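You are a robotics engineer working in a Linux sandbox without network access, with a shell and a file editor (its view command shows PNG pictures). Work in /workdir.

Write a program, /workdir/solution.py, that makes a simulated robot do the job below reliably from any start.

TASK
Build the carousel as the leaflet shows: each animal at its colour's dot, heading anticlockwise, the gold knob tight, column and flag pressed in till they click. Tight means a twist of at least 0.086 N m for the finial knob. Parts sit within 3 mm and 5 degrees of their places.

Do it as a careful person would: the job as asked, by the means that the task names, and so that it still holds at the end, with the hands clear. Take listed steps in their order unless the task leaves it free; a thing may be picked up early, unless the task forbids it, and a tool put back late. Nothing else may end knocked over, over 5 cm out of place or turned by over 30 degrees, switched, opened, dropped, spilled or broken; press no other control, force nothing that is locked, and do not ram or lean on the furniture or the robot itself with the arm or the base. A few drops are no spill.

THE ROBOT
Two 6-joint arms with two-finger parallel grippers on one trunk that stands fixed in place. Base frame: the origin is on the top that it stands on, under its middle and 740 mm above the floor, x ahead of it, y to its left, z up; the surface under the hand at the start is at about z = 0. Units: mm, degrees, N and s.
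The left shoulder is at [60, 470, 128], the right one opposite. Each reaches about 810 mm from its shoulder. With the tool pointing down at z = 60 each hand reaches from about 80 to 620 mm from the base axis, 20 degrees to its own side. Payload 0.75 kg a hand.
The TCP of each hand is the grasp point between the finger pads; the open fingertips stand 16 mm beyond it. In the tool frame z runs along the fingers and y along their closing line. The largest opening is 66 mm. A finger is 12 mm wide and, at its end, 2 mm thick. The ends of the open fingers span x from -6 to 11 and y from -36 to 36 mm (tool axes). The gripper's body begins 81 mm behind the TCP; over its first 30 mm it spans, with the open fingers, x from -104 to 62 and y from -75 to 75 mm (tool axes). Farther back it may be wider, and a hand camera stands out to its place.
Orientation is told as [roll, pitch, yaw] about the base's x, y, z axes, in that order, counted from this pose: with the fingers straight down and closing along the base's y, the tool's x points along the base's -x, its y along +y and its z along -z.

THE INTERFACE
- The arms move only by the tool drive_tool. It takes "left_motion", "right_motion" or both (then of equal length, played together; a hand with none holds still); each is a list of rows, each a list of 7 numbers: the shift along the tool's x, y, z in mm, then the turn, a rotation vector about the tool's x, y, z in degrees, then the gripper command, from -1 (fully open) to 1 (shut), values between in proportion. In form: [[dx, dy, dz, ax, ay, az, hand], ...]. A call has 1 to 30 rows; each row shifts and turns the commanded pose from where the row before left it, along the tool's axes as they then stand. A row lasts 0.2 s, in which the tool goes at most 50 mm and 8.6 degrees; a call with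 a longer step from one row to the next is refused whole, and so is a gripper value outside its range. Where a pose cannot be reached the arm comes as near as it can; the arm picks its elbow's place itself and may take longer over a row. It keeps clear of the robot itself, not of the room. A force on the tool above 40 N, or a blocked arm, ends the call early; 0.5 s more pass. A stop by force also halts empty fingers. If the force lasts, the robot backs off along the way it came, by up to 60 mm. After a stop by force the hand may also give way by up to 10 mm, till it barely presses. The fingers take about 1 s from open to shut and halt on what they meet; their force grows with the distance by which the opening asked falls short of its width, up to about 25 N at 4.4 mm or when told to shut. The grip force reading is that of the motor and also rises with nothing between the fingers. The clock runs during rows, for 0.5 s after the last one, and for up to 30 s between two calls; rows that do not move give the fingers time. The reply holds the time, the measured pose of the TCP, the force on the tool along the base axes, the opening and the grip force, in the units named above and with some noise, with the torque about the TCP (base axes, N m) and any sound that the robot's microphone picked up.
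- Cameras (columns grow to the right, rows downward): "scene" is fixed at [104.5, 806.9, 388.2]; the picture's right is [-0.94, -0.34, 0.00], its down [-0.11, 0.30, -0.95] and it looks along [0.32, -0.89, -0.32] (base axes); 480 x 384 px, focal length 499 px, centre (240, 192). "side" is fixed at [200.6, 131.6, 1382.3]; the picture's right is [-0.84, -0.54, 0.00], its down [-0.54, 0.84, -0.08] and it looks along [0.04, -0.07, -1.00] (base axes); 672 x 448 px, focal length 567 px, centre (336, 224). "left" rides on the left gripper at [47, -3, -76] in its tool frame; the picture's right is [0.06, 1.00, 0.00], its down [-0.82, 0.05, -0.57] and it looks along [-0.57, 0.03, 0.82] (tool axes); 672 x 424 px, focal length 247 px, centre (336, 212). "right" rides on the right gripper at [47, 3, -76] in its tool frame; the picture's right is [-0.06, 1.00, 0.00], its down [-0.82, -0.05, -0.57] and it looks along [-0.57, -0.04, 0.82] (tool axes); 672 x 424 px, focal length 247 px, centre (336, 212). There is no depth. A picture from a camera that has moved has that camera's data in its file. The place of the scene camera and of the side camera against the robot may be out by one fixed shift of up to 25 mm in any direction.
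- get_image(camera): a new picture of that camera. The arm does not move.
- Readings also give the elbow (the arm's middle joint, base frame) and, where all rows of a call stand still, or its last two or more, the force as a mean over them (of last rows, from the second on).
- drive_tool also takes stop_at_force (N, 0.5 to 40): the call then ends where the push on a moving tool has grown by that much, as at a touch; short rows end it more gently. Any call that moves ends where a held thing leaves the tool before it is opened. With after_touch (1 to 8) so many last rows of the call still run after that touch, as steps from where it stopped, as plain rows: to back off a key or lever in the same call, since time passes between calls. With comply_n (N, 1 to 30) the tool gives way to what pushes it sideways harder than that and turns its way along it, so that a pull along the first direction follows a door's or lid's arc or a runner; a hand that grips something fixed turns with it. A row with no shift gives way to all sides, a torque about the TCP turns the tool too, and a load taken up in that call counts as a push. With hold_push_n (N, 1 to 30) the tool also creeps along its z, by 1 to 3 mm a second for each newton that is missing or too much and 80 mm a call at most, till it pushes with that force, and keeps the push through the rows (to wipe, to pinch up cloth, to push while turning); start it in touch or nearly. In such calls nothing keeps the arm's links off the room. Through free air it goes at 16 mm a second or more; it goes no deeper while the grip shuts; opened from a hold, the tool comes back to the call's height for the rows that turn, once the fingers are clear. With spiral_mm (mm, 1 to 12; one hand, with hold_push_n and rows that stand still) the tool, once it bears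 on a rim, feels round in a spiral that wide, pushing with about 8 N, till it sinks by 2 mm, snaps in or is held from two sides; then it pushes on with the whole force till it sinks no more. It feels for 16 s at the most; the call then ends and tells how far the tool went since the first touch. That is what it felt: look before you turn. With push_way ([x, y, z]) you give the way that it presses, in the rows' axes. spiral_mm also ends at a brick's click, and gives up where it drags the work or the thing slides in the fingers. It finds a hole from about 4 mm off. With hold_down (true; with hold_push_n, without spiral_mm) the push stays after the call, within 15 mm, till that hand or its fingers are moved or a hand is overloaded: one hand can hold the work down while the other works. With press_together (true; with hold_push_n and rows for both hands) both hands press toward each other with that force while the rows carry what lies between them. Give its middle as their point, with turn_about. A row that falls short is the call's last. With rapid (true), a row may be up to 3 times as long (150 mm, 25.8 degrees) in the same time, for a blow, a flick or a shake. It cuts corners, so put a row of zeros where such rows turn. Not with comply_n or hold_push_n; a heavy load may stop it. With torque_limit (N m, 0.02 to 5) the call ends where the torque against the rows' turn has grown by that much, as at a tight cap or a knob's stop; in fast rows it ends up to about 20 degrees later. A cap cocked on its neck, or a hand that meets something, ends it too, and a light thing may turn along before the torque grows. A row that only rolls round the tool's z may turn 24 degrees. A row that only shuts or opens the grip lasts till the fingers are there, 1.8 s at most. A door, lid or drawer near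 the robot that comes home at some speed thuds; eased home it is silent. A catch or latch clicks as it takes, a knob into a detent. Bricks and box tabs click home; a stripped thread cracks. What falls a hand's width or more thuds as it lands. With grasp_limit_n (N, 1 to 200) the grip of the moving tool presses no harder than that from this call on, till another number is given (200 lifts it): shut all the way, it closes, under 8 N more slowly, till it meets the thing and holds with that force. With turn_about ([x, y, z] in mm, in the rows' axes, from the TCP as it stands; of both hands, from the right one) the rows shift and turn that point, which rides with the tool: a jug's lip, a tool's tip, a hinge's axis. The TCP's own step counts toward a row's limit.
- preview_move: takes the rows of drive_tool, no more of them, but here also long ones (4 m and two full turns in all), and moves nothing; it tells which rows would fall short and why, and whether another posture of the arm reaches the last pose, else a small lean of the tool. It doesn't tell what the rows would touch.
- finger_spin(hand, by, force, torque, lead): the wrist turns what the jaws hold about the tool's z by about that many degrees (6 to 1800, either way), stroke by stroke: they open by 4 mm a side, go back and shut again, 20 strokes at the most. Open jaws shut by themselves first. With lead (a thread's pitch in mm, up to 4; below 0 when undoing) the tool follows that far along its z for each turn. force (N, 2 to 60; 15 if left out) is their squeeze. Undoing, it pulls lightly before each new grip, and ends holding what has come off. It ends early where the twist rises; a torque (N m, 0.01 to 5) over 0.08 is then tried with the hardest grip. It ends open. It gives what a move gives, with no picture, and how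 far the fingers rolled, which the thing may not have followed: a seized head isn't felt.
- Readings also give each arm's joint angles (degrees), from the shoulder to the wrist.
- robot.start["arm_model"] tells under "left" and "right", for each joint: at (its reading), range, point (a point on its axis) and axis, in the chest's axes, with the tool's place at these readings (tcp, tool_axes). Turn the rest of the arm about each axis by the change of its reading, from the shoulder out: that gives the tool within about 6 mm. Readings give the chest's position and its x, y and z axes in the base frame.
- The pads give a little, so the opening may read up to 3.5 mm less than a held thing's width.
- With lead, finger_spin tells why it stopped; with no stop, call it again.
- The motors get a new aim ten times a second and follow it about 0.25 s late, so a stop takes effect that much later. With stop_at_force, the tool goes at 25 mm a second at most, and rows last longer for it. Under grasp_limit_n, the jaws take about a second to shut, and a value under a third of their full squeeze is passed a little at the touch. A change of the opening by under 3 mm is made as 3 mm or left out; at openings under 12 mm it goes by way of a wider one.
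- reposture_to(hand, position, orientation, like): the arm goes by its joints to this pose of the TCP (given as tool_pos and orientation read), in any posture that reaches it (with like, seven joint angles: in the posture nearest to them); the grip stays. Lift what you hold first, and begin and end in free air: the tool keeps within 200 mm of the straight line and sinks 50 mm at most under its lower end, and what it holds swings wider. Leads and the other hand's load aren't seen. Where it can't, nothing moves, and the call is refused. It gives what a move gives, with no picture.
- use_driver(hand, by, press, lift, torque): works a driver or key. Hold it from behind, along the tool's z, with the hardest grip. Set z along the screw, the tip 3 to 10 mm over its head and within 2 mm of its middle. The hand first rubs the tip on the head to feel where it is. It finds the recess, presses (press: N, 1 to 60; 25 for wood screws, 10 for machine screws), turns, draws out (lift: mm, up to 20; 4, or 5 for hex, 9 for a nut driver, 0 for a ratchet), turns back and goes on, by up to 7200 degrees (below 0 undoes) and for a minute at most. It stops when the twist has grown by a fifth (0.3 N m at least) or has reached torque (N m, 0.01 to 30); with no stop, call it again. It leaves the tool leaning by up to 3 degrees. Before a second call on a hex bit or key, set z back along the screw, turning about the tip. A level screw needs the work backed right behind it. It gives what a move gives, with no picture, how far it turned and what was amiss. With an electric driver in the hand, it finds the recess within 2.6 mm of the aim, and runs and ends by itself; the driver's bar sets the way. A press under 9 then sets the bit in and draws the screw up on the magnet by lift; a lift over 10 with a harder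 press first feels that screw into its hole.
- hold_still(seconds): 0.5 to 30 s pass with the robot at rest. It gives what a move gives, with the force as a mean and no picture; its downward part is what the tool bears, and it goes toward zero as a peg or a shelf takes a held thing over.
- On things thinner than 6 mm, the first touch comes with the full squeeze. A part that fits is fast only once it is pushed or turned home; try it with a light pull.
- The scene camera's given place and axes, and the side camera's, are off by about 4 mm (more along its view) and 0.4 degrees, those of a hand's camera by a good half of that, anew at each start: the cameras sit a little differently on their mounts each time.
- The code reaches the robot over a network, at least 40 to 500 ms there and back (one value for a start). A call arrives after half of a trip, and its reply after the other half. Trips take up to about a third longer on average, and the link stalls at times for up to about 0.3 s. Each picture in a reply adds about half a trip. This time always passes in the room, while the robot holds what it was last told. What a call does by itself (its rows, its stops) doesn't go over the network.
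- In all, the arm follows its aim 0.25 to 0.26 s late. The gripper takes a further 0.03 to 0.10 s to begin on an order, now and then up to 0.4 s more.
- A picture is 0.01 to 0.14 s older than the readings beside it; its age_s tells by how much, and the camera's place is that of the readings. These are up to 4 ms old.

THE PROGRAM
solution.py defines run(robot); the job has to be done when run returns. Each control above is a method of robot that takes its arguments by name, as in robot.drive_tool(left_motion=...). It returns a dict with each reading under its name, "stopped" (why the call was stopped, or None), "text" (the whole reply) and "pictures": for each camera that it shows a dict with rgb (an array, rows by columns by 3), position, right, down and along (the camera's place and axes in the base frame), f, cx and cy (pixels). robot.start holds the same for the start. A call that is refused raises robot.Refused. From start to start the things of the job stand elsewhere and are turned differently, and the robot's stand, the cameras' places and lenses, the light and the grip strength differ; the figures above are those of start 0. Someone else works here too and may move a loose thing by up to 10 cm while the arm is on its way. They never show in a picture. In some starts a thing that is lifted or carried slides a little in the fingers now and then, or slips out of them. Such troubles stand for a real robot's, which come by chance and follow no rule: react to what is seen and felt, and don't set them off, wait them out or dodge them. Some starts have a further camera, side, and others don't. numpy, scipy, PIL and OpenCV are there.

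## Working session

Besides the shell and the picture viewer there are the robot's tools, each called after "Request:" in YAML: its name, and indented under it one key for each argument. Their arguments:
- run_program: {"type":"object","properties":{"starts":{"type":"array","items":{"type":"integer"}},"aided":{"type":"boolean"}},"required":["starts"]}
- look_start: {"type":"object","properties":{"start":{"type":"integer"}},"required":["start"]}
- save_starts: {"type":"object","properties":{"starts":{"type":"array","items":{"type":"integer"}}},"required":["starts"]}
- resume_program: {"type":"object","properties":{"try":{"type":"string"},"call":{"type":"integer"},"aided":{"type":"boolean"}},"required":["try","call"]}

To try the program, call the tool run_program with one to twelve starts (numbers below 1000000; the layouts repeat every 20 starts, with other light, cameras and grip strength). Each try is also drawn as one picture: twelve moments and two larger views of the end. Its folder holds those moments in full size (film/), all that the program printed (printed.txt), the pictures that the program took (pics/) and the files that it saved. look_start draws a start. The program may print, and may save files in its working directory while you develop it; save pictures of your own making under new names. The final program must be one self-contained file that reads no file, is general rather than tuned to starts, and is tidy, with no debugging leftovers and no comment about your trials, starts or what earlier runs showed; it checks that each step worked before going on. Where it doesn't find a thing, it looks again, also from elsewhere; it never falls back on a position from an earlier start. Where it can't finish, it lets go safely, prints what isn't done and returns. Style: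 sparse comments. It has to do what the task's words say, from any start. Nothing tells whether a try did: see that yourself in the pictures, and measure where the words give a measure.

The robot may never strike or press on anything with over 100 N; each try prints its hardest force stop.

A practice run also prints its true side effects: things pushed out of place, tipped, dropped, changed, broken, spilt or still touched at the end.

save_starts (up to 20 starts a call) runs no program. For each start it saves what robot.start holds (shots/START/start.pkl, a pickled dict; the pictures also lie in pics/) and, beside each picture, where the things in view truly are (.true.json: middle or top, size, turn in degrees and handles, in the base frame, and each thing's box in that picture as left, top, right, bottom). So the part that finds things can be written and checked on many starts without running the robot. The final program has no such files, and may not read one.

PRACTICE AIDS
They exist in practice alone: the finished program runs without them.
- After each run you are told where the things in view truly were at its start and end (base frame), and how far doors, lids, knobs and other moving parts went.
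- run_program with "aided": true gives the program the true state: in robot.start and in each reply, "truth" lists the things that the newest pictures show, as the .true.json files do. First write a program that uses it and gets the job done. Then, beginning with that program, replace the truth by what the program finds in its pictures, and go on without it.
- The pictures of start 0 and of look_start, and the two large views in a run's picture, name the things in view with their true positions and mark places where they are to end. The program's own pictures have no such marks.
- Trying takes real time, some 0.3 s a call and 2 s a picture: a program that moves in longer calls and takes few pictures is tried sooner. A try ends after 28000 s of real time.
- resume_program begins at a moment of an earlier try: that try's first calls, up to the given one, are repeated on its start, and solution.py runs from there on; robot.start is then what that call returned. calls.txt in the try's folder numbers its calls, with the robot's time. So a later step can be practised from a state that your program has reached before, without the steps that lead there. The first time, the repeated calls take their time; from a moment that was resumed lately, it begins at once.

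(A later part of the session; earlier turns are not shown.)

View /tmp/m.png

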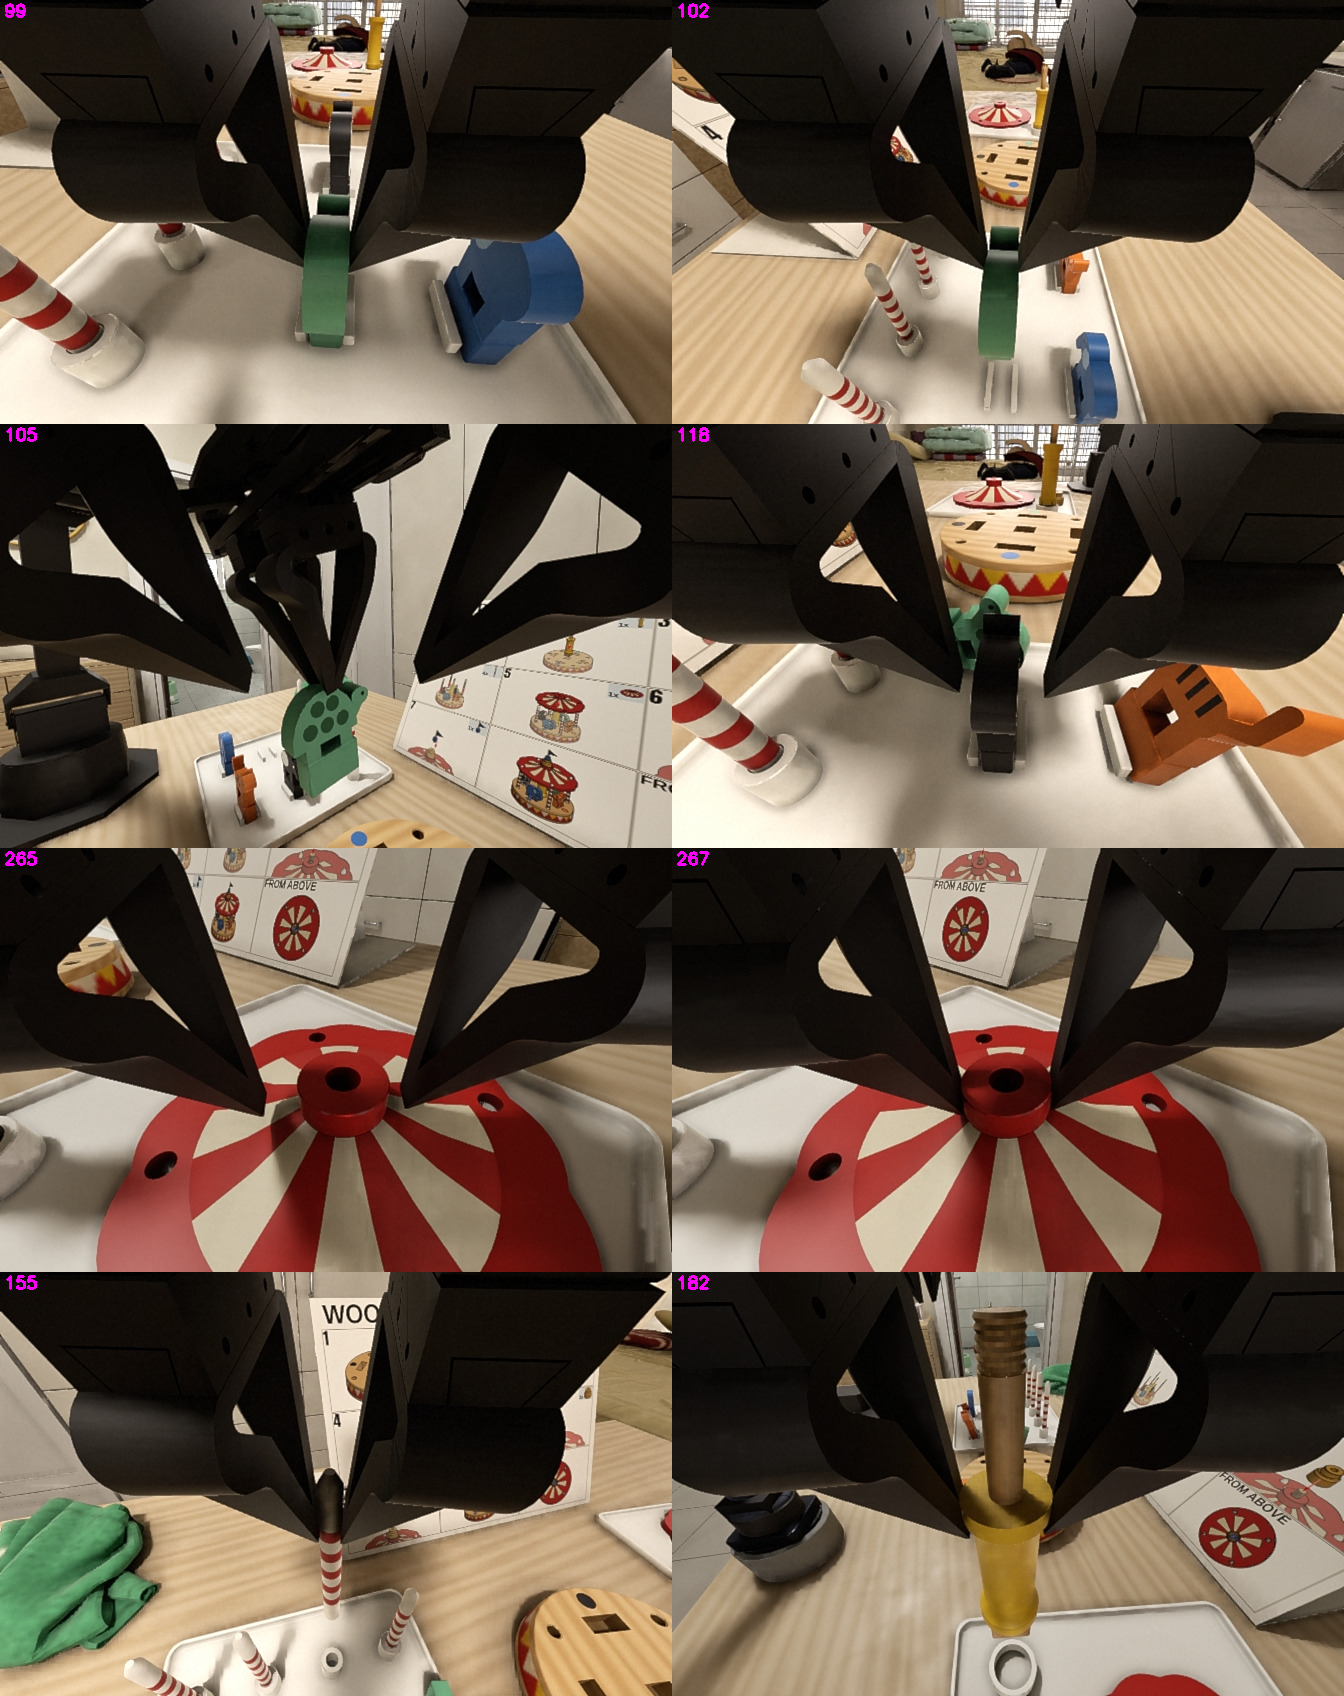

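View /tmp/z.png

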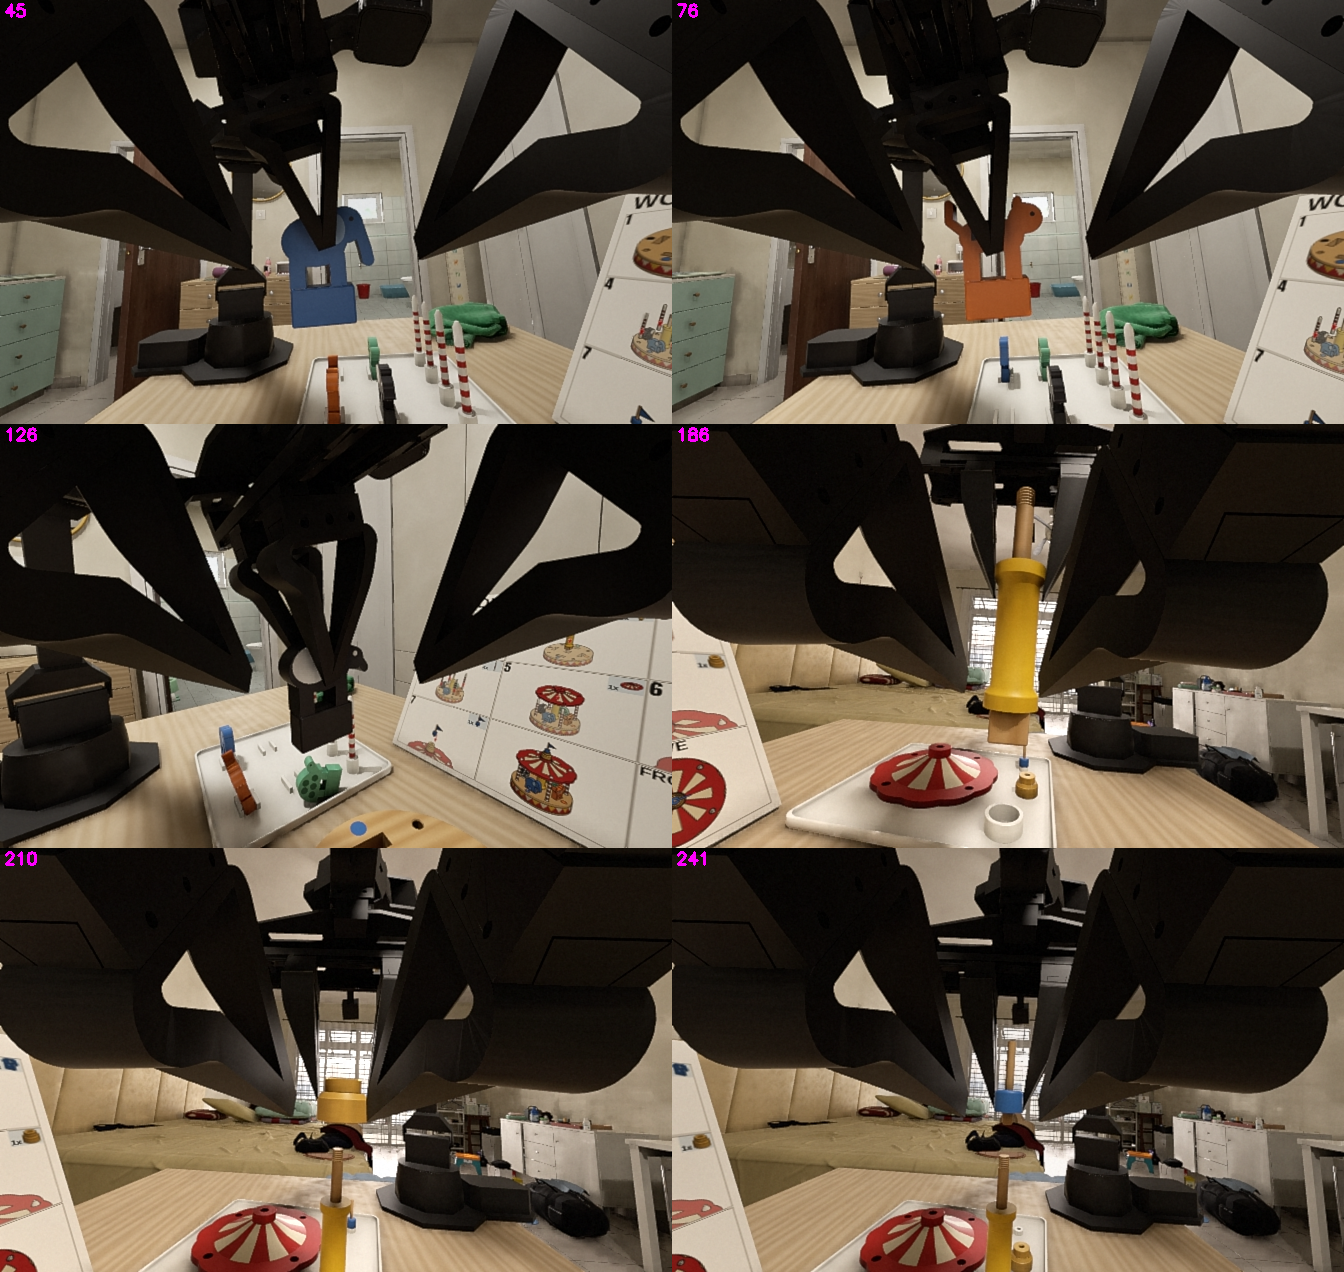

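```bash
cd /workdir && ls -la . dev runs | head -120 && wc -l dev/*.py
```

```text
.:
total 76
drwxr-xr-x  7 agent agent  4096 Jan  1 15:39 .
drwxr-xr-x 22 root  root   4096 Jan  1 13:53 ..
drwxr-xr-x  2 agent agent  4096 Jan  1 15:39 dev
drwxr-xr-x  2 agent agent  4096 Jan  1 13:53 pics
drwxr-xr-x  8 agent agent  4096 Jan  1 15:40 runs
drwxr-xr-x 22 agent agent  4096 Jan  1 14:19 shots
-rw-r--r--  1 agent agent 43272 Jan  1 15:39 solution.py
drwxr-xr-x  3 agent agent  4096 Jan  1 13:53 start0

dev:
total 112
drwxr-xr-x 2 agent agent  4096 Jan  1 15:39 .
drwxr-xr-x 7 agent agent  4096 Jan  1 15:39 ..
-rw-r--r-- 1 agent agent   327 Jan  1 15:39 build.py
-rw-r--r-- 1 agent agent   738 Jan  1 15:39 devlog.py
-rw-r--r-- 1 agent agent  2836 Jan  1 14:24 explore_base.py
-rw-r--r-- 1 agent agent   636 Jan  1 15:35 g1.py
-rw-r--r-- 1 agent agent  8068 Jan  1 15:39 geom.py
-rw-r--r-- 1 agent agent  2138 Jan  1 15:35 kin.py
-rw-r--r-- 1 agent agent  2276 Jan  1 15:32 kin1.py
-rw-r--r-- 1 agent agent   680 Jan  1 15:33 kin2.py
-rw-r--r-- 1 agent agent  2049 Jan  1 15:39 kit.py
-rw-r--r-- 1 agent agent   630 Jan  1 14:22 mont.py
-rw-r--r-- 1 agent agent 13806 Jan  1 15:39 motion.py
-rw-r--r-- 1 agent agent  3200 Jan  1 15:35 off.py
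-rw-r--r-- 1 agent agent   663 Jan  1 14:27 pl1.py
-rw-r--r-- 1 agent agent  3159 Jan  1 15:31 pl2.py
-rw-r--r-- 1 agent agent  1662 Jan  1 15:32 pl3.py
-rw-r--r-- 1 agent agent  4037 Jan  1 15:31 vis0.py
-rw-r--r-- 1 agent agent 13530 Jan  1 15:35 world.py
-rw-r--r-- 1 agent agent  3056 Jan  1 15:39 x1.py
-rw-r--r-- 1 agent agent   690 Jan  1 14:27 zoom.py

runs:
total 32
drwxr-xr-x 8 agent agent 4096 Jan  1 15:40 .
drwxr-xr-x 7 agent agent 4096 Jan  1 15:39 ..
drwxr-xr-x 4 agent agent 4096 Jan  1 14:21 002_start0
drwxr-xr-x 4 agent agent 4096 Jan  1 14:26 003_start0
drwxr-xr-x 4 agent agent 4096 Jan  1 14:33 004_start0
drwxr-xr-x 4 agent agent 4096 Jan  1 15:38 005_start0
drwxr-xr-x 4 agent agent 4096 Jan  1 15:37 005_start25
drwxr-xr-x 4 agent agent 4096 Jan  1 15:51 006_start0
    6 dev/build.py
   16 dev/devlog.py
   55 dev/explore_base.py
   11 dev/g1.py
  217 dev/geom.py
   45 dev/kin.py
   41 dev/kin1.py
   14 dev/kin2.py
   53 dev/kit.py
   13 dev/mont.py
  303 dev/motion.py
   56 dev/off.py
   14 dev/pl1.py
   60 dev/pl2.py
   36 dev/pl3.py
   73 dev/vis0.py
  319 dev/world.py
   51 dev/x1.py
   12 dev/zoom.py
 1395 total
```

```bash
cd /workdir/dev && cat geom.py kin.py kit.py
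```

```text
import itertools

import cv2
import numpy as np
from scipy.spatial import cKDTree
from scipy.spatial.transform import Rotation

UP = np.array([0.0, 0.0, 1.0])
DOWN_POSE = np.diag([-1.0, 1.0, -1.0])


# ---------------------------------------------------------------- poses

def rot(vec):
    return cv2.Rodrigues(np.asarray(vec, float))[0]


def rotvec(R):
    return Rotation.from_matrix(R).as_rotvec()


def rz(deg):
    return rot(UP * np.radians(deg))


def pose(p=(0, 0, 0), R=None):
    T = np.eye(4)
    T[:3, 3] = p
    if R is not None:
        T[:3, :3] = R
    return T


def inv(T):
    return pose(-T[:3, :3].T @ T[:3, 3], T[:3, :3].T)


def apply(T, X):
    return np.asarray(X, float) @ T[:3, :3].T + T[:3, 3]


def nudge(T, d):
    """T shifted by d[:3] and turned about its own origin by d[3:], in the outer axes."""
    return pose(T[:3, 3] + d[:3], rot(d[3:]) @ T[:3, :3])


def between(A, B):
    """The nudge that takes A to B."""
    return np.r_[B[:3, 3] - A[:3, 3], rotvec(B[:3, :3] @ A[:3, :3].T)]


def blend(A, B, share):
    return nudge(A, between(A, B) * share)


def yaw_of(T):
    return np.degrees(np.arctan2(T[1, 0] - T[0, 1], T[0, 0] + T[1, 1]))


def tilt_of(T):
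    return np.degrees(np.arccos(np.clip(T[2, 2], -1, 1)))


def wrap(deg, period=360.0):
    return (deg + period / 2) % period - period / 2


def polar(r, deg):
    a = np.radians(deg)
    return np.stack([r * np.cos(a), r * np.sin(a)], -1)


def unit(v):
    return v / np.maximum(np.linalg.norm(v, axis=-1, keepdims=True), 1e-9)


def norm(v):
    return float(np.linalg.norm(v))


def spread(mm, deg):
    return np.r_[np.broadcast_to(mm, 3), np.radians(np.broadcast_to(deg, 3))]


# ---------------------------------------------------------------- solids

def slab(o, D, lo, hi):
    with np.errstate(divide='ignore', invalid='ignore'):
        a, b = (lo - o) / D, (hi - o) / D
    return np.minimum(a, b), np.maximum(a, b)


class Cone:
    """A frustum along z, perhaps with painted sectors: (count, first middle, width, paint)."""

    def __init__(self, r0, r1, z0, z1, paint, at=(0, 0), sectors=None):
        self.r0, self.r1, self.z0, self.z1 = r0, r1, z0, z1
        self.paint, self.sectors = paint, sectors
        self.at = np.array([at[0], at[1], 0.0])
        self.slope = (r1 - r0) / (z1 - z0)
        self.middle = self.at + UP * (z0 + z1) / 2
        self.size = np.hypot(max(r0, r1), (z1 - z0) / 2)

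    def hit(self, o, D):
        o = o - self.at
        ta, tb = slab(o[2], D[:, 2], self.z0, self.z1)
        r, dr = self.r0 + self.slope * (o[2] - self.z0), self.slope * D[:, 2]
        a = D[:, 0] ** 2 + D[:, 1] ** 2 - dr ** 2
        b = D[:, :2] @ o[:2] - r * dr
        c = o[:2] @ o[:2] - r * r
        with np.errstate(divide='ignore', invalid='ignore'):
            t = (-b - np.sqrt(b * b - a * c)) / a
            t = np.where(a * ta * ta + 2 * b * ta + c <= 0, ta, t)
            return np.where((t >= ta) & (t <= tb) & (t > 0), t, np.inf)

    def paint_at(self, X):
        if not self.sectors:
            return self.paint
        count, first, width, paint = self.sectors
        off = wrap(np.degrees(np.arctan2(X[:, 1], X[:, 0])) - first, 360 / count)
        return np.where(abs(off) < width / 2, paint, self.paint)

    def points(self):
        n = int(np.hypot(self.z1 - self.z0, self.r1 - self.r0) / 4) + 2
        rings = zip(np.linspace(self.r0, self.r1, n), np.linspace(self.z0, self.z1, n))
        return self.at + [[*polar(r, a), z] for r, z in rings for a in np.arange(0, 360, 360 / max(6, int(1.5 * r)))]

    def curves(self, o, step):
        out = []
        for r, z in [(self.r0, self.z0), (self.r1, self.z1)][int(self.z1 - self.z0 < 0.3):]:
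            a = np.linspace(0, 360, max(12, int(6.3 * r / step)), endpoint=False)
            out.append((np.c_[polar(r, a), z + 0 * a], np.c_[polar(1, a + 90), 0 * a]))
        n = int(np.hypot(self.z1 - self.z0, self.r1 - self.r0) / step + 0.5)
        if n:
            z = self.z0 + (np.arange(n) + 0.5) / n * (self.z1 - self.z0)
            r = self.r0 + self.slope * (z - self.z0)
            o = o - self.at
            c = (self.r0 + self.slope * (o[2] - self.z0)) / max(norm(o[:2]), 1e-6)
            sides = []
            if abs(c) < 1:
                sides = list(np.degrees(np.arctan2(o[1], o[0]) + np.arccos(c) * np.array([1, -1])))
            if self.sectors:
                count, first, width, _ = self.sectors
                sides += [first + k * 360 / count + s * width / 2 for k in range(count) for s in (1, -1)]
            for a in sides:
                out.append((np.c_[polar(r, a), z], np.tile(unit(np.r_[polar(self.slope, a), 1]), (n, 1))))
        return np.vstack([x for x, _ in out]) + self.at, np.vstack([t for _, t in out])


class Plate:
    """A polygon (further loops are holes) drawn out from lo to hi; axes names its u, v and depth."""
    FINE = 4

    def __init__(self, loops, lo, hi, paint, axes='xyz'):
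        self.loops = [np.array(loop, float).reshape(-1, 2) for loop in loops]
        self.paint = paint
        self.M = np.eye(3)[['xyz'.index(a) for a in axes]]
        self.lo = np.r_[self.loops[0].min(0), lo]
        self.hi = np.r_[self.loops[0].max(0), hi]
        self.middle = (self.lo + self.hi) / 2 @ self.M
        self.size = norm(self.hi - self.lo) / 2
        w, h = ((self.hi - self.lo)[:2] * self.FINE + 2).astype(int)
        self.mask = np.zeros((h, w), np.uint8)
        cv2.fillPoly(self.mask, [np.rint((p - self.lo[:2]) * self.FINE).astype(np.int32) for p in self.loops], 1)

    def hit(self, o, D):
        o, D = self.M @ o, D @ self.M.T
        ta, tb = slab(o, D, self.lo, self.hi)
        ta, tb = ta.max(1), tb.min(1)
        out = np.full(len(D), np.inf)
        k = np.flatnonzero((ta <= tb) & (ta > 0))
        t = ta[k, None] + (tb - ta)[k, None] * np.linspace(0, 1, 12)
        uv = np.rint((o[:2] - self.lo[:2] + t[..., None] * D[k, None, :2]) * self.FINE).astype(int)
        out[k] = np.where(self.mask[uv[..., 1], uv[..., 0]], t, np.inf).min(1)
        return out

    def paint_at(self, X):
        return self.paint

    def points(self):
        loop = self.loops[0]
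        rim = np.vstack([np.linspace(a, b, int(norm(b - a) / 4) + 2)[1:] for a, b in zip(loop, np.roll(loop, -1, 0))])
        inner = np.argwhere(self.mask[::28, ::28])[:, ::-1] * 28 / self.FINE + self.lo[:2]
        depths = np.linspace(self.lo[2], self.hi[2], int((self.hi[2] - self.lo[2]) / 6) + 2)
        return np.array([[*p, w] for p in np.vstack([rim, inner]) for w in depths]) @ self.M

    def curves(self, o, step):
        X, T = [], []
        o, depth = self.M @ o, self.hi[2] - self.lo[2]
        for loop in self.loops:
            side = np.roll(loop, -1, 0) - loop
            length = np.linalg.norm(side, axis=1)
            ends = np.cumsum(length)
            s = np.linspace(0, ends[-1], max(12, int(ends[-1] / step)), endpoint=False) + step / 3
            k = np.searchsorted(ends, s % ends[-1])
            along = s % ends[-1] - (ends - length)[k]
            way = unit(side)
            sharp = (way * np.roll(way, 1, 0)).sum(1) < 0.7
            keep = ~(sharp[k] & (along < 1) | np.roll(sharp, -1)[k] & (length[k] - along < 1))
            P = (loop[k] + way[k] * along[:, None])[keep]
            for w in [self.lo[2], self.hi[2]][int(depth < 0.3):]:
                X.append(np.c_[P, np.full(len(P), w)])
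                T.append(np.c_[way[k][keep], np.zeros(len(P))])
            facing = side[:, 0] * (o[1] - loop[:, 1]) > side[:, 1] * (o[0] - loop[:, 0])
            n = int(depth / step)
            for corner in loop[facing != np.roll(facing, 1)] if n else []:
                X.append(np.c_[np.tile(corner, (n, 1)), self.lo[2] + (np.arange(n) + 0.5) / n * depth])
                T.append(np.tile(UP, (n, 1)))
        return np.vstack(X) @ self.M, np.vstack(T) @ self.M


def rect(x0, x1, y0, y1):
    return np.array([[x0, y0], [x1, y0], [x1, y1], [x0, y1]], float)


def block(x0, x1, y0, y1, z0, z1, paint):
    return Plate([rect(x0, x1, y0, y1)], z0, z1, paint)
from geom import *


# ---------------------------------------------------------------- arms

class Chain:
    """An arm's geometry. Joints: azimuth, shoulder, elbow, forearm roll, wrist pitch, wrist roll (radians)."""
    LOW = np.radians([-170, -85, 14, -150, 15, -166])
    HIGH = np.radians([170, 78, 140, 150, 121, 166])

    def __init__(self, model, chest):
        point = np.array(model['point'], float) + chest
        self.shoulder = point[1]
        self.upper = norm(point[3] - point[1])
        self.fore = norm(point[5] - point[3])
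        self.hand = norm(np.array(model['tcp']) + chest - point[5])

    def joints(self, T):
        """The joint angles for a tool pose; beyond reach the elbow's angle comes out as zero."""
        d = T[:3, 3] - self.hand * T[:3, 2] - self.shoulder
        far = min(norm(d), self.upper + self.fore)
        azimuth = np.arctan2(d[1], d[0])
        elbow = np.arccos(np.clip((far ** 2 - self.upper ** 2 - self.fore ** 2) / (2 * self.upper * self.fore), -1, 1))
        shoulder = np.arctan2(norm(d[:2]), d[2]) - np.arctan2(self.fore * np.sin(elbow),
                                                              self.upper + self.fore * np.cos(elbow))
        W = (rot(UP * azimuth) @ rot([0, shoulder + elbow, 0])).T @ T[:3, :3]
        return np.array([azimuth, shoulder, elbow, np.arctan2(W[1, 2], W[0, 2]),
                         np.arccos(np.clip(W[2, 2], -1, 1)), np.arctan2(W[2, 1], -W[2, 0])])

    def frames(self, q):
        """A point on each joint's axis, the axes and the tool's pose."""
        R, p, points, axes = np.eye(3), self.shoulder, [], []
        for angle, k, length in zip(q, (2, 1, 1, 2, 1, 2), (0, self.upper, self.fore, 0, 0, self.hand)):
            points.append(p)
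            axes.append(R[:, k])
            R = R @ rot(np.eye(3)[k] * angle)
            p = p + length * R[:, 2]
        return np.array(points), np.array(axes), pose(p, R)

    def tool(self, q):
        return self.frames(q)[2]

    def room(self, q):
        """Degrees left to the nearest joint limit."""
        return np.degrees(min((q - self.LOW).min(), (self.HIGH - q).min()))
from kin import *


# ---------------------------------------------------------------- the kit

ANY, BLACK, HOLE, WOOD, RED, WHITE, YELLOW, GOLD, BLUE, GREEN, ORANGE, HAND, BAND = range(13)
VAGUE = (BAND,)
SHADES = np.log(12 + np.array([
    (185, 165, 138), (35, 32, 30), (85, 55, 30), (220, 170, 105), (150, 30, 28), (205, 192, 172), (200, 150, 22),
    (165, 118, 38), (45, 82, 132), (95, 155, 108), (195, 88, 30), (30, 27, 24), (170, 90, 50)], float))


def contrast(a, b):
    """Weights on log RGB that tell paint b from paint a, mostly by hue, and the step to expect."""
    step = SHADES[b] - SHADES[a]
    grey = step.mean(-1, keepdims=True)
    dark = np.isin(a, (BLACK, HOLE, HAND)) | np.isin(b, (BLACK, HOLE, HAND))
    weights = unit(np.where(dark[:, None], grey + 0 * step, step - 0.85 * grey))
    vague = np.isin(a, VAGUE) | np.isin(b, VAGUE)
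    return weights, np.where(vague, 0, (weights * step).sum(-1))


class Kind:
    def __init__(self, pieces, period):
        self.pieces, self.period = pieces, period
        cloud = np.vstack([piece.points() for piece in pieces])
        self.cloud = cloud[np.unique(np.rint(cloud / 3.5), axis=0, return_index=True)[1]]


DECK = 40.0
TRAY_FLOOR = 4.0


def plinth_pieces():
    pieces = [Cone(90, 90, 0, DECK - 0.1, BAND), Cone(89.9, 89.9, DECK - 0.1, DECK, WOOD),
              block(-11.1, 11.1, -11.1, 11.1, DECK, DECK + 0.05, HOLE)]
    for k, paint in enumerate((ORANGE, GREEN, BLACK, BLUE)):
        pieces += [Cone(7.75, 7.75, DECK + 0.2, DECK + 0.4, paint, polar(76, 90 * k)),
                   Cone(5.1, 5.1, DECK, DECK + 0.05, HOLE, polar(75, 90 * k + 45)),
                   Plate([rect(47.9, 62.1, -18.1, 18.1) @ rz(90 * k)[:2, :2].T], DECK, DECK + 0.05, HOLE)]
    return pieces


PLINTH = Kind(plinth_pieces(), 360)


def hand_pieces(op):
    P=[]
    for s in(1,-1):
        for z0,z1,x,th in((0,17,13,7),(-20,0,19,13),(-45,-20,27,20),(-72,-45,29,24)):
            y=sorted((s*(op/2-1),s*(op/2+th+1)))
            P.append(block(-x,x,y[0],y[1],z0,z1,HAND))
    return P
```

```bash
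cd /workdir/dev && cat world.py
```

```text
from kit import *


# ---------------------------------------------------------------- estimate

def skew(v):
    return np.array([[0, -v[2], v[1]], [v[2], 0, -v[0]], [-v[1], v[0], 0]])


def twists_at(p, R):
    """Twists, taken at the base's origin, of shifts along and turns about the axes R at p."""
    return np.block([[R, skew(p) @ R], [np.zeros((3, 3)), R]])


class Belief:
    """One Gaussian over the errors of the arms, the cameras and the things' poses."""

    def __init__(self):
        self.P = np.zeros((0, 0))
        self.nodes = []

    def add(self, node, sigma):
        n = len(self.P)
        node.cols = slice(n, n + len(sigma))
        self.P = np.pad(self.P, (0, len(sigma)))
        self.nodes.append(node)
        self.reset(node, sigma)

    def reset(self, node, sigma):
        self.P[node.cols] = 0
        self.P[:, node.cols] = 0
        self.loosen(node, sigma)

    def loosen(self, node, sigma):
        self.P[node.cols, node.cols] += np.diag(np.square(sigma))

    def step(self, dx):
        for node in self.nodes:
            node.shift(dx[node.cols])

    def slope(self, thing, other):
        """How the thing, seen from the other, is nudged by each unknown."""
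        J = np.zeros((6, len(self.P)))
        thing.add_twists(J, 1)
        if other:
            other.add_twists(J, -1)
        J[:3] -= skew(thing.T[:3, 3]) @ J[3:]
        return J

    def doubt(self, thing, other=None):
        G = self.slope(thing, other)
        return G @ self.P @ G.T

    def update(self, thing, other, T, info):
        """Takes in that the thing is at T as seen from the other, with that information matrix."""
        start = other.T
        seen, total = inv(start) @ T, np.zeros(len(self.P))
        for _ in range(3):
            turn = np.kron(np.eye(2), other.T[:3, :3] @ start[:3, :3].T)
            G, L = self.slope(thing, other), turn @ info @ turn.T
            K = self.P @ G.T @ np.linalg.solve(np.eye(6) + L @ G @ self.P @ G.T, L)
            dx = K @ (between(thing.T, other.T @ seen) + G @ total) - total
            self.step(dx)
            total += dx
        self.P -= K @ G @ self.P
        self.P = (self.P + self.P.T) / 2


class Node:
    """A frame with an uncertain pose in its parent's frame."""

    def __init__(self, belief, sigma, local=None, parent=None):
        self.belief, self.parent = belief, parent
        self.local = np.eye(4) if local is None else local
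        belief.add(self, sigma)

    @property
    def T(self):
        return self.parent.T @ self.local if self.parent else self.local

    def shift(self, d):
        self.local = nudge(self.local, d)

    def add_twists(self, J, sign):
        if self.parent:
            self.parent.add_twists(J, sign)
        J[:, self.cols] += sign * twists_at(self.T[:3, 3], self.parent.T[:3, :3] if self.parent else np.eye(3))

    def put(self, T, sigma, parent=None):
        self.parent = parent
        self.local = inv(parent.T) @ T if parent else T
        self.belief.reset(self, sigma)


class Tool:
    """A hand's true pose: its reading, put right for joint offsets, sag and the arm's seat."""

    def __init__(self, belief, chain):
        self.chain, self.x = chain, np.zeros(14)
        self.read = self.known = None
        belief.add(self, np.r_[np.radians([2.5] * 6 + [1.0] * 5), 1.0, 1.0, 1.0])

    def model(self, read):
        q = self.chain.joints(read)
        points, axes, _ = self.chain.frames(q)
        lever = np.cross(axes, apply(read, [-10, 0, -120]) - points)[:, 2] / 1000
        gains = np.c_[np.eye(6), np.diag(lever)[:, 1:5], np.eye(6)[1] * np.sin(q[1]) * 0.3]
        bent = self.chain.frames(q + gains @ self.x[:11])
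        T = pose(self.x[11:]) @ bent[2] @ inv(self.chain.tool(q)) @ read
        return T, np.c_[np.r_[np.cross(bent[0], bent[1]).T, bent[1].T] @ gains, np.eye(6)[:, :3]]

    def reading_for(self, T):
        read = T
        for _ in range(3):
            read = read @ inv(self.model(read)[0]) @ T
        return read

    def set(self, read):
        self.read, self.known = read, None

    @property
    def T(self):
        self.known = self.known or self.model(self.read)
        return self.known[0]

    def shift(self, d):
        self.x, self.known = self.x + d, None

    def add_twists(self, J, sign):
        self.known = self.known or self.model(self.read)
        J[:, self.cols] += sign * self.known[1]


class Thing(Node):
    def __init__(self, belief, name, kind):
        super().__init__(belief, spread(1, 1))
        self.name, self.kind = name, kind
        self.pieces = kind.pieces
        self.found = False


# ---------------------------------------------------------------- pictures

def picture_pose(picture):
    U, _, V = np.linalg.svd(np.c_[picture['right'], picture['down'], picture['along']])
    return pose(picture['position'], U @ V)


class View:
    def __init__(self, picture, node):
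        self.rgb = np.asarray(picture['rgb'], np.float32)
        self.soft = cv2.GaussianBlur(np.log(self.rgb + 12), (0, 0), 1.2)
        self.f, self.centre = picture['f'], np.array([picture['cx'], picture['cy']]) - 0.5
        self.corner = np.array(self.rgb.shape[1::-1]) - 1
        self.node = node

    def project(self, X):
        Y = apply(inv(self.node.T), X)
        return Y[..., :2] / np.maximum(Y[..., 2:], 1) * self.f + self.centre

    def shows(self, uv, border=4):
        return (uv > border).all(-1) & (uv < self.corner - border).all(-1)

    def rays(self, uv):
        return unit(np.c_[(uv - self.centre) / self.f, np.ones(len(uv))]) @ self.node.T[:3, :3].T

    def slopes(self, X, n, origin):
        """Pixels that the points move along n as their body is nudged about the origin."""
        C = self.node.T
        Y = apply(inv(C), X)
        g = np.c_[n, -(n * Y[:, :2]).sum(1) / Y[:, 2]] * (self.f / Y[:, 2:]) @ C[:3, :3].T
        return np.c_[g, np.cross(X - origin, g)]


def sample(image, uv):
    flat = uv.reshape(-1, uv.shape[-2], 2).astype(np.float32)
    out = cv2.remap(image, flat, None, cv2.INTER_LINEAR, borderMode=cv2.BORDER_REPLICATE)
    return out.reshape(uv.shape[:-1] + (3,))


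def cast(bodies, eye, D):
    """Depth, paint and number of the body that each ray meets first."""
    depth, paint, who = np.full(len(D), np.inf), np.full(len(D), ANY), np.full(len(D), -1)
    for i, (pieces, T) in enumerate(bodies):
        o, rays = apply(inv(T), eye), D @ T[:3, :3]
        for piece in pieces:
            m = piece.middle - o
            k = np.flatnonzero(m @ m - np.maximum(rays @ m, 0) ** 2 < piece.size ** 2)
            if len(k):
                t = piece.hit(o, rays[k])
                nearer = t < depth[k]
                k = k[nearer]
                depth[k], who[k] = t[nearer], i
                paint[k] = piece.paint_at(o + rays[k] * depth[k, None])
    return depth, paint, who


class Edges:
    """Points on those colour borders of a body that a view should show."""

    def __init__(self, view, pieces, T, others, side=1.5, gap=3.5):
        eye = view.node.T[:3, 3]
        o = apply(inv(T), eye)
        curves = [p.curves(o, max(1.0, gap * norm(p.middle - o) / view.f)) for p in pieces if p.paint not in VAGUE]
        X, way = np.vstack([c[0] for c in curves]), np.vstack([c[1] for c in curves])
        uv = view.project(apply(T, X))
        k = view.shows(uv)
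        X, uv = X[k], uv[k]
        W = apply(T, X)
        n = unit(view.project(apply(T, X + 0.1 * way[k])) - uv)[:, ::-1] * [-1, 1]
        across = np.array([-side, side, 0, -side - 3, side + 3])
        rays = view.rays((uv[:, None] + across[:, None] * n[:, None]).reshape(-1, 2))
        depth, paint, who = [a.reshape(-1, 5) for a in cast([(pieces, T)] + others, eye, rays)]
        nearer = np.linalg.norm(W - eye, axis=1)[:, None] - depth
        k = (who[:, :2] == 0).any(1) & (nearer[:, 2] < 2.5) & ~((who != 0) & (nearer > 4))[:, :2].any(1)
        k &= ~((paint == HAND) & (who != 0)).any(1)
        self.weights, size = contrast(paint[:, 0], paint[:, 1])
        k &= size > 0.12
        self.X, self.n, self.weights = X[k], n[k], self.weights[k] / size[k, None]

    def __len__(self):
        return len(self.X)

    def strength(self, view, uv, k, side):
        step = sample(view.soft, uv + side * self.n[k]) - sample(view.soft, uv - side * self.n[k])
        return (np.clip((step * self.weights[k]).sum(-1), -0.4, 0.7) * view.shows(uv)).mean(-1)

    def few(self, count):
        return np.linspace(0, len(self) - 1, min(count, len(self))).astype(int)

    def match(self, view, uv, span):
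        """Offsets along the normals to the borders that the picture shows, and where there is one."""
        s = np.arange(-span - 3, span + 3.1, 0.5)
        line = uv[:, None] + s[:, None] * self.n[:, None]
        along = (self.n[:, ::-1] * [-1, 1])[:, None]
        C = sum(sample(view.rgb, line + j * along) for j in (-1, 0, 1)) / 3
        level = (np.log(C + 12) * self.weights[:, None]).sum(-1)
        step, s = level[:, 9:-3] - level[:, 3:-9], s[6:-6]
        peak = np.pad((step[:, 1:-1] >= step[:, :-2]) & (step[:, 1:-1] > step[:, 2:]), ((0, 0), (1, 1)))
        score = (peak & (step > 0.25)) * np.minimum(step, 0.7) * np.exp(-0.5 * (s / (0.8 * span)) ** 2)
        j, rows = score.argmax(1), np.arange(len(uv))
        window = C[rows[:, None], j[:, None] + np.arange(2, 11)]
        window = window - window[:, :1]
        mix = (window * window[:, -1:]).sum(-1) / np.maximum((window[:, -1:] ** 2).sum(-1), 1)
        return s[j] + 2.25 - 0.5 * np.clip(mix, -0.1, 1.1).sum(1), score[rows, j] > 0


class Fit:
    """A body's pose in one view, found from a guess and its covariance."""
    FLOOR = np.diag(spread(0.12, 0.08) ** 2)

    def __init__(self, view, pieces, guess, doubt, others, rng, start=None):
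        self.T, self.quality, self.count = guess if start is None else start, 0.0, 0
        edges = Edges(view, pieces, self.T, others)
        self.count = len(edges)
        if self.count < 12:
            return
        prior = np.linalg.inv(doubt)
        if start is None:
            self.grope(view, edges, doubt, rng)
        for i, span in enumerate((6, 5, 4, 3, 2.5, 2, 2)):
            if i in (2, 5) and abs(between(drawn, self.T) / spread(0.5, 1)).max() > 1 or i == 0:
                edges, drawn = Edges(view, pieces, self.T, others), self.T
            self.count = len(edges)
            if self.count < 12:
                return
            W = apply(self.T, edges.X)
            offset, found = edges.match(view, view.project(W), span)
            J, d = view.slopes(W, edges.n, self.T[:3, 3]), np.zeros(6)
            for scale in (span / 2, span / 4, span / 4):
                w = found / (1 + ((offset - J @ d) / scale) ** 2) ** 2 / (0.3 ** 2 * (2 + self.count / 40))
                info, pull = J.T @ (w[:, None] * J), J.T @ (w * offset)
                d = np.linalg.solve(info + prior, pull + prior @ between(self.T, guess))
            origin, self.T = self.T, nudge(self.T, d)
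        self.edges, self.good = edges, found & (abs(offset - J @ d) < 0.9)
        self.quality = self.good.mean()
        self.seen = nudge(origin, np.linalg.solve(info + 0.01 * prior, pull + 0.01 * prior @ d))
        self.info = np.linalg.solve(np.eye(6) + info @ self.FLOOR, info)
        away = between(guess, self.T)
        self.surprise = np.sqrt(away @ prior @ away)

    def grope(self, view, edges, doubt, rng):
        """Tries random poses within the doubt, ever closer round the best so far."""
        k = edges.few(90)
        root, guess = np.linalg.cholesky(doubt), self.T
        arm = edges.X[k] @ guess[:3, :3].T
        blur = np.sqrt(np.mean((view.slopes(arm + guess[:3, 3], edges.n[k], guess[:3, 3]) @ root) ** 2) * 6)
        best, scale = np.zeros(6), 1.3
        while blur * scale > 1.5:
            z = best + scale * np.r_[np.zeros((1, 6)), rng.normal(size=(int(min(2500, 150 * blur * scale)), 6))]
            d = z @ root.T
            X = guess[:3, 3] + d[:, None, :3] + arm @ Rotation.from_rotvec(d[:, 3:]).as_matrix().transpose(0, 2, 1)
            score = edges.strength(view, view.project(X), k, np.clip(0.4 * blur * scale, 2, 3.5))
            best, scale = z[np.argmax(score - 0.003 * (z * z).sum(1))], scale * 0.45
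        self.T = nudge(guess, root @ best)


def scan(view, pieces, rests, centre, reach, others, keep=4):
    """The likeliest poses on the table within reach of a centre, for the given ways to rest."""
    hits, tile = [], 72
    grid = np.array(list(itertools.product(np.arange(-tile / 2, tile / 2, 3.0), repeat=2)))
    count = int(np.ceil(reach / tile - 0.5))
    for ij in itertools.product(range(-count, count + 1), repeat=2):
        middle = np.r_[centre[:2] + tile * np.array(ij), 0]
        if norm(ij) * tile > reach + tile / 2 or not view.shows(view.project(middle + 30 * UP), -30):
            continue
        shifts = np.c_[grid, np.zeros(len(grid))]
        for rest in rests:
            T = pose(middle) @ rest
            edges = Edges(view, pieces, T, others, side=2, gap=6)
            if len(edges) >= 10:
                k = edges.few(60)
                score = edges.strength(view, view.project(apply(T, edges.X[k]) + shifts[:, None]), k, 3)
                hits.append((score.max() * len(k) / (len(k) + 8), pose(shifts[score.argmax()]) @ T))
    best = []
    for _, T in sorted(hits, key=lambda hit: -hit[0]):
        if len(best) < keep and all(abs(between(T, B) / spread(10, 25)).max() > 1 for B in best):
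            best.append(T)
    return best
```

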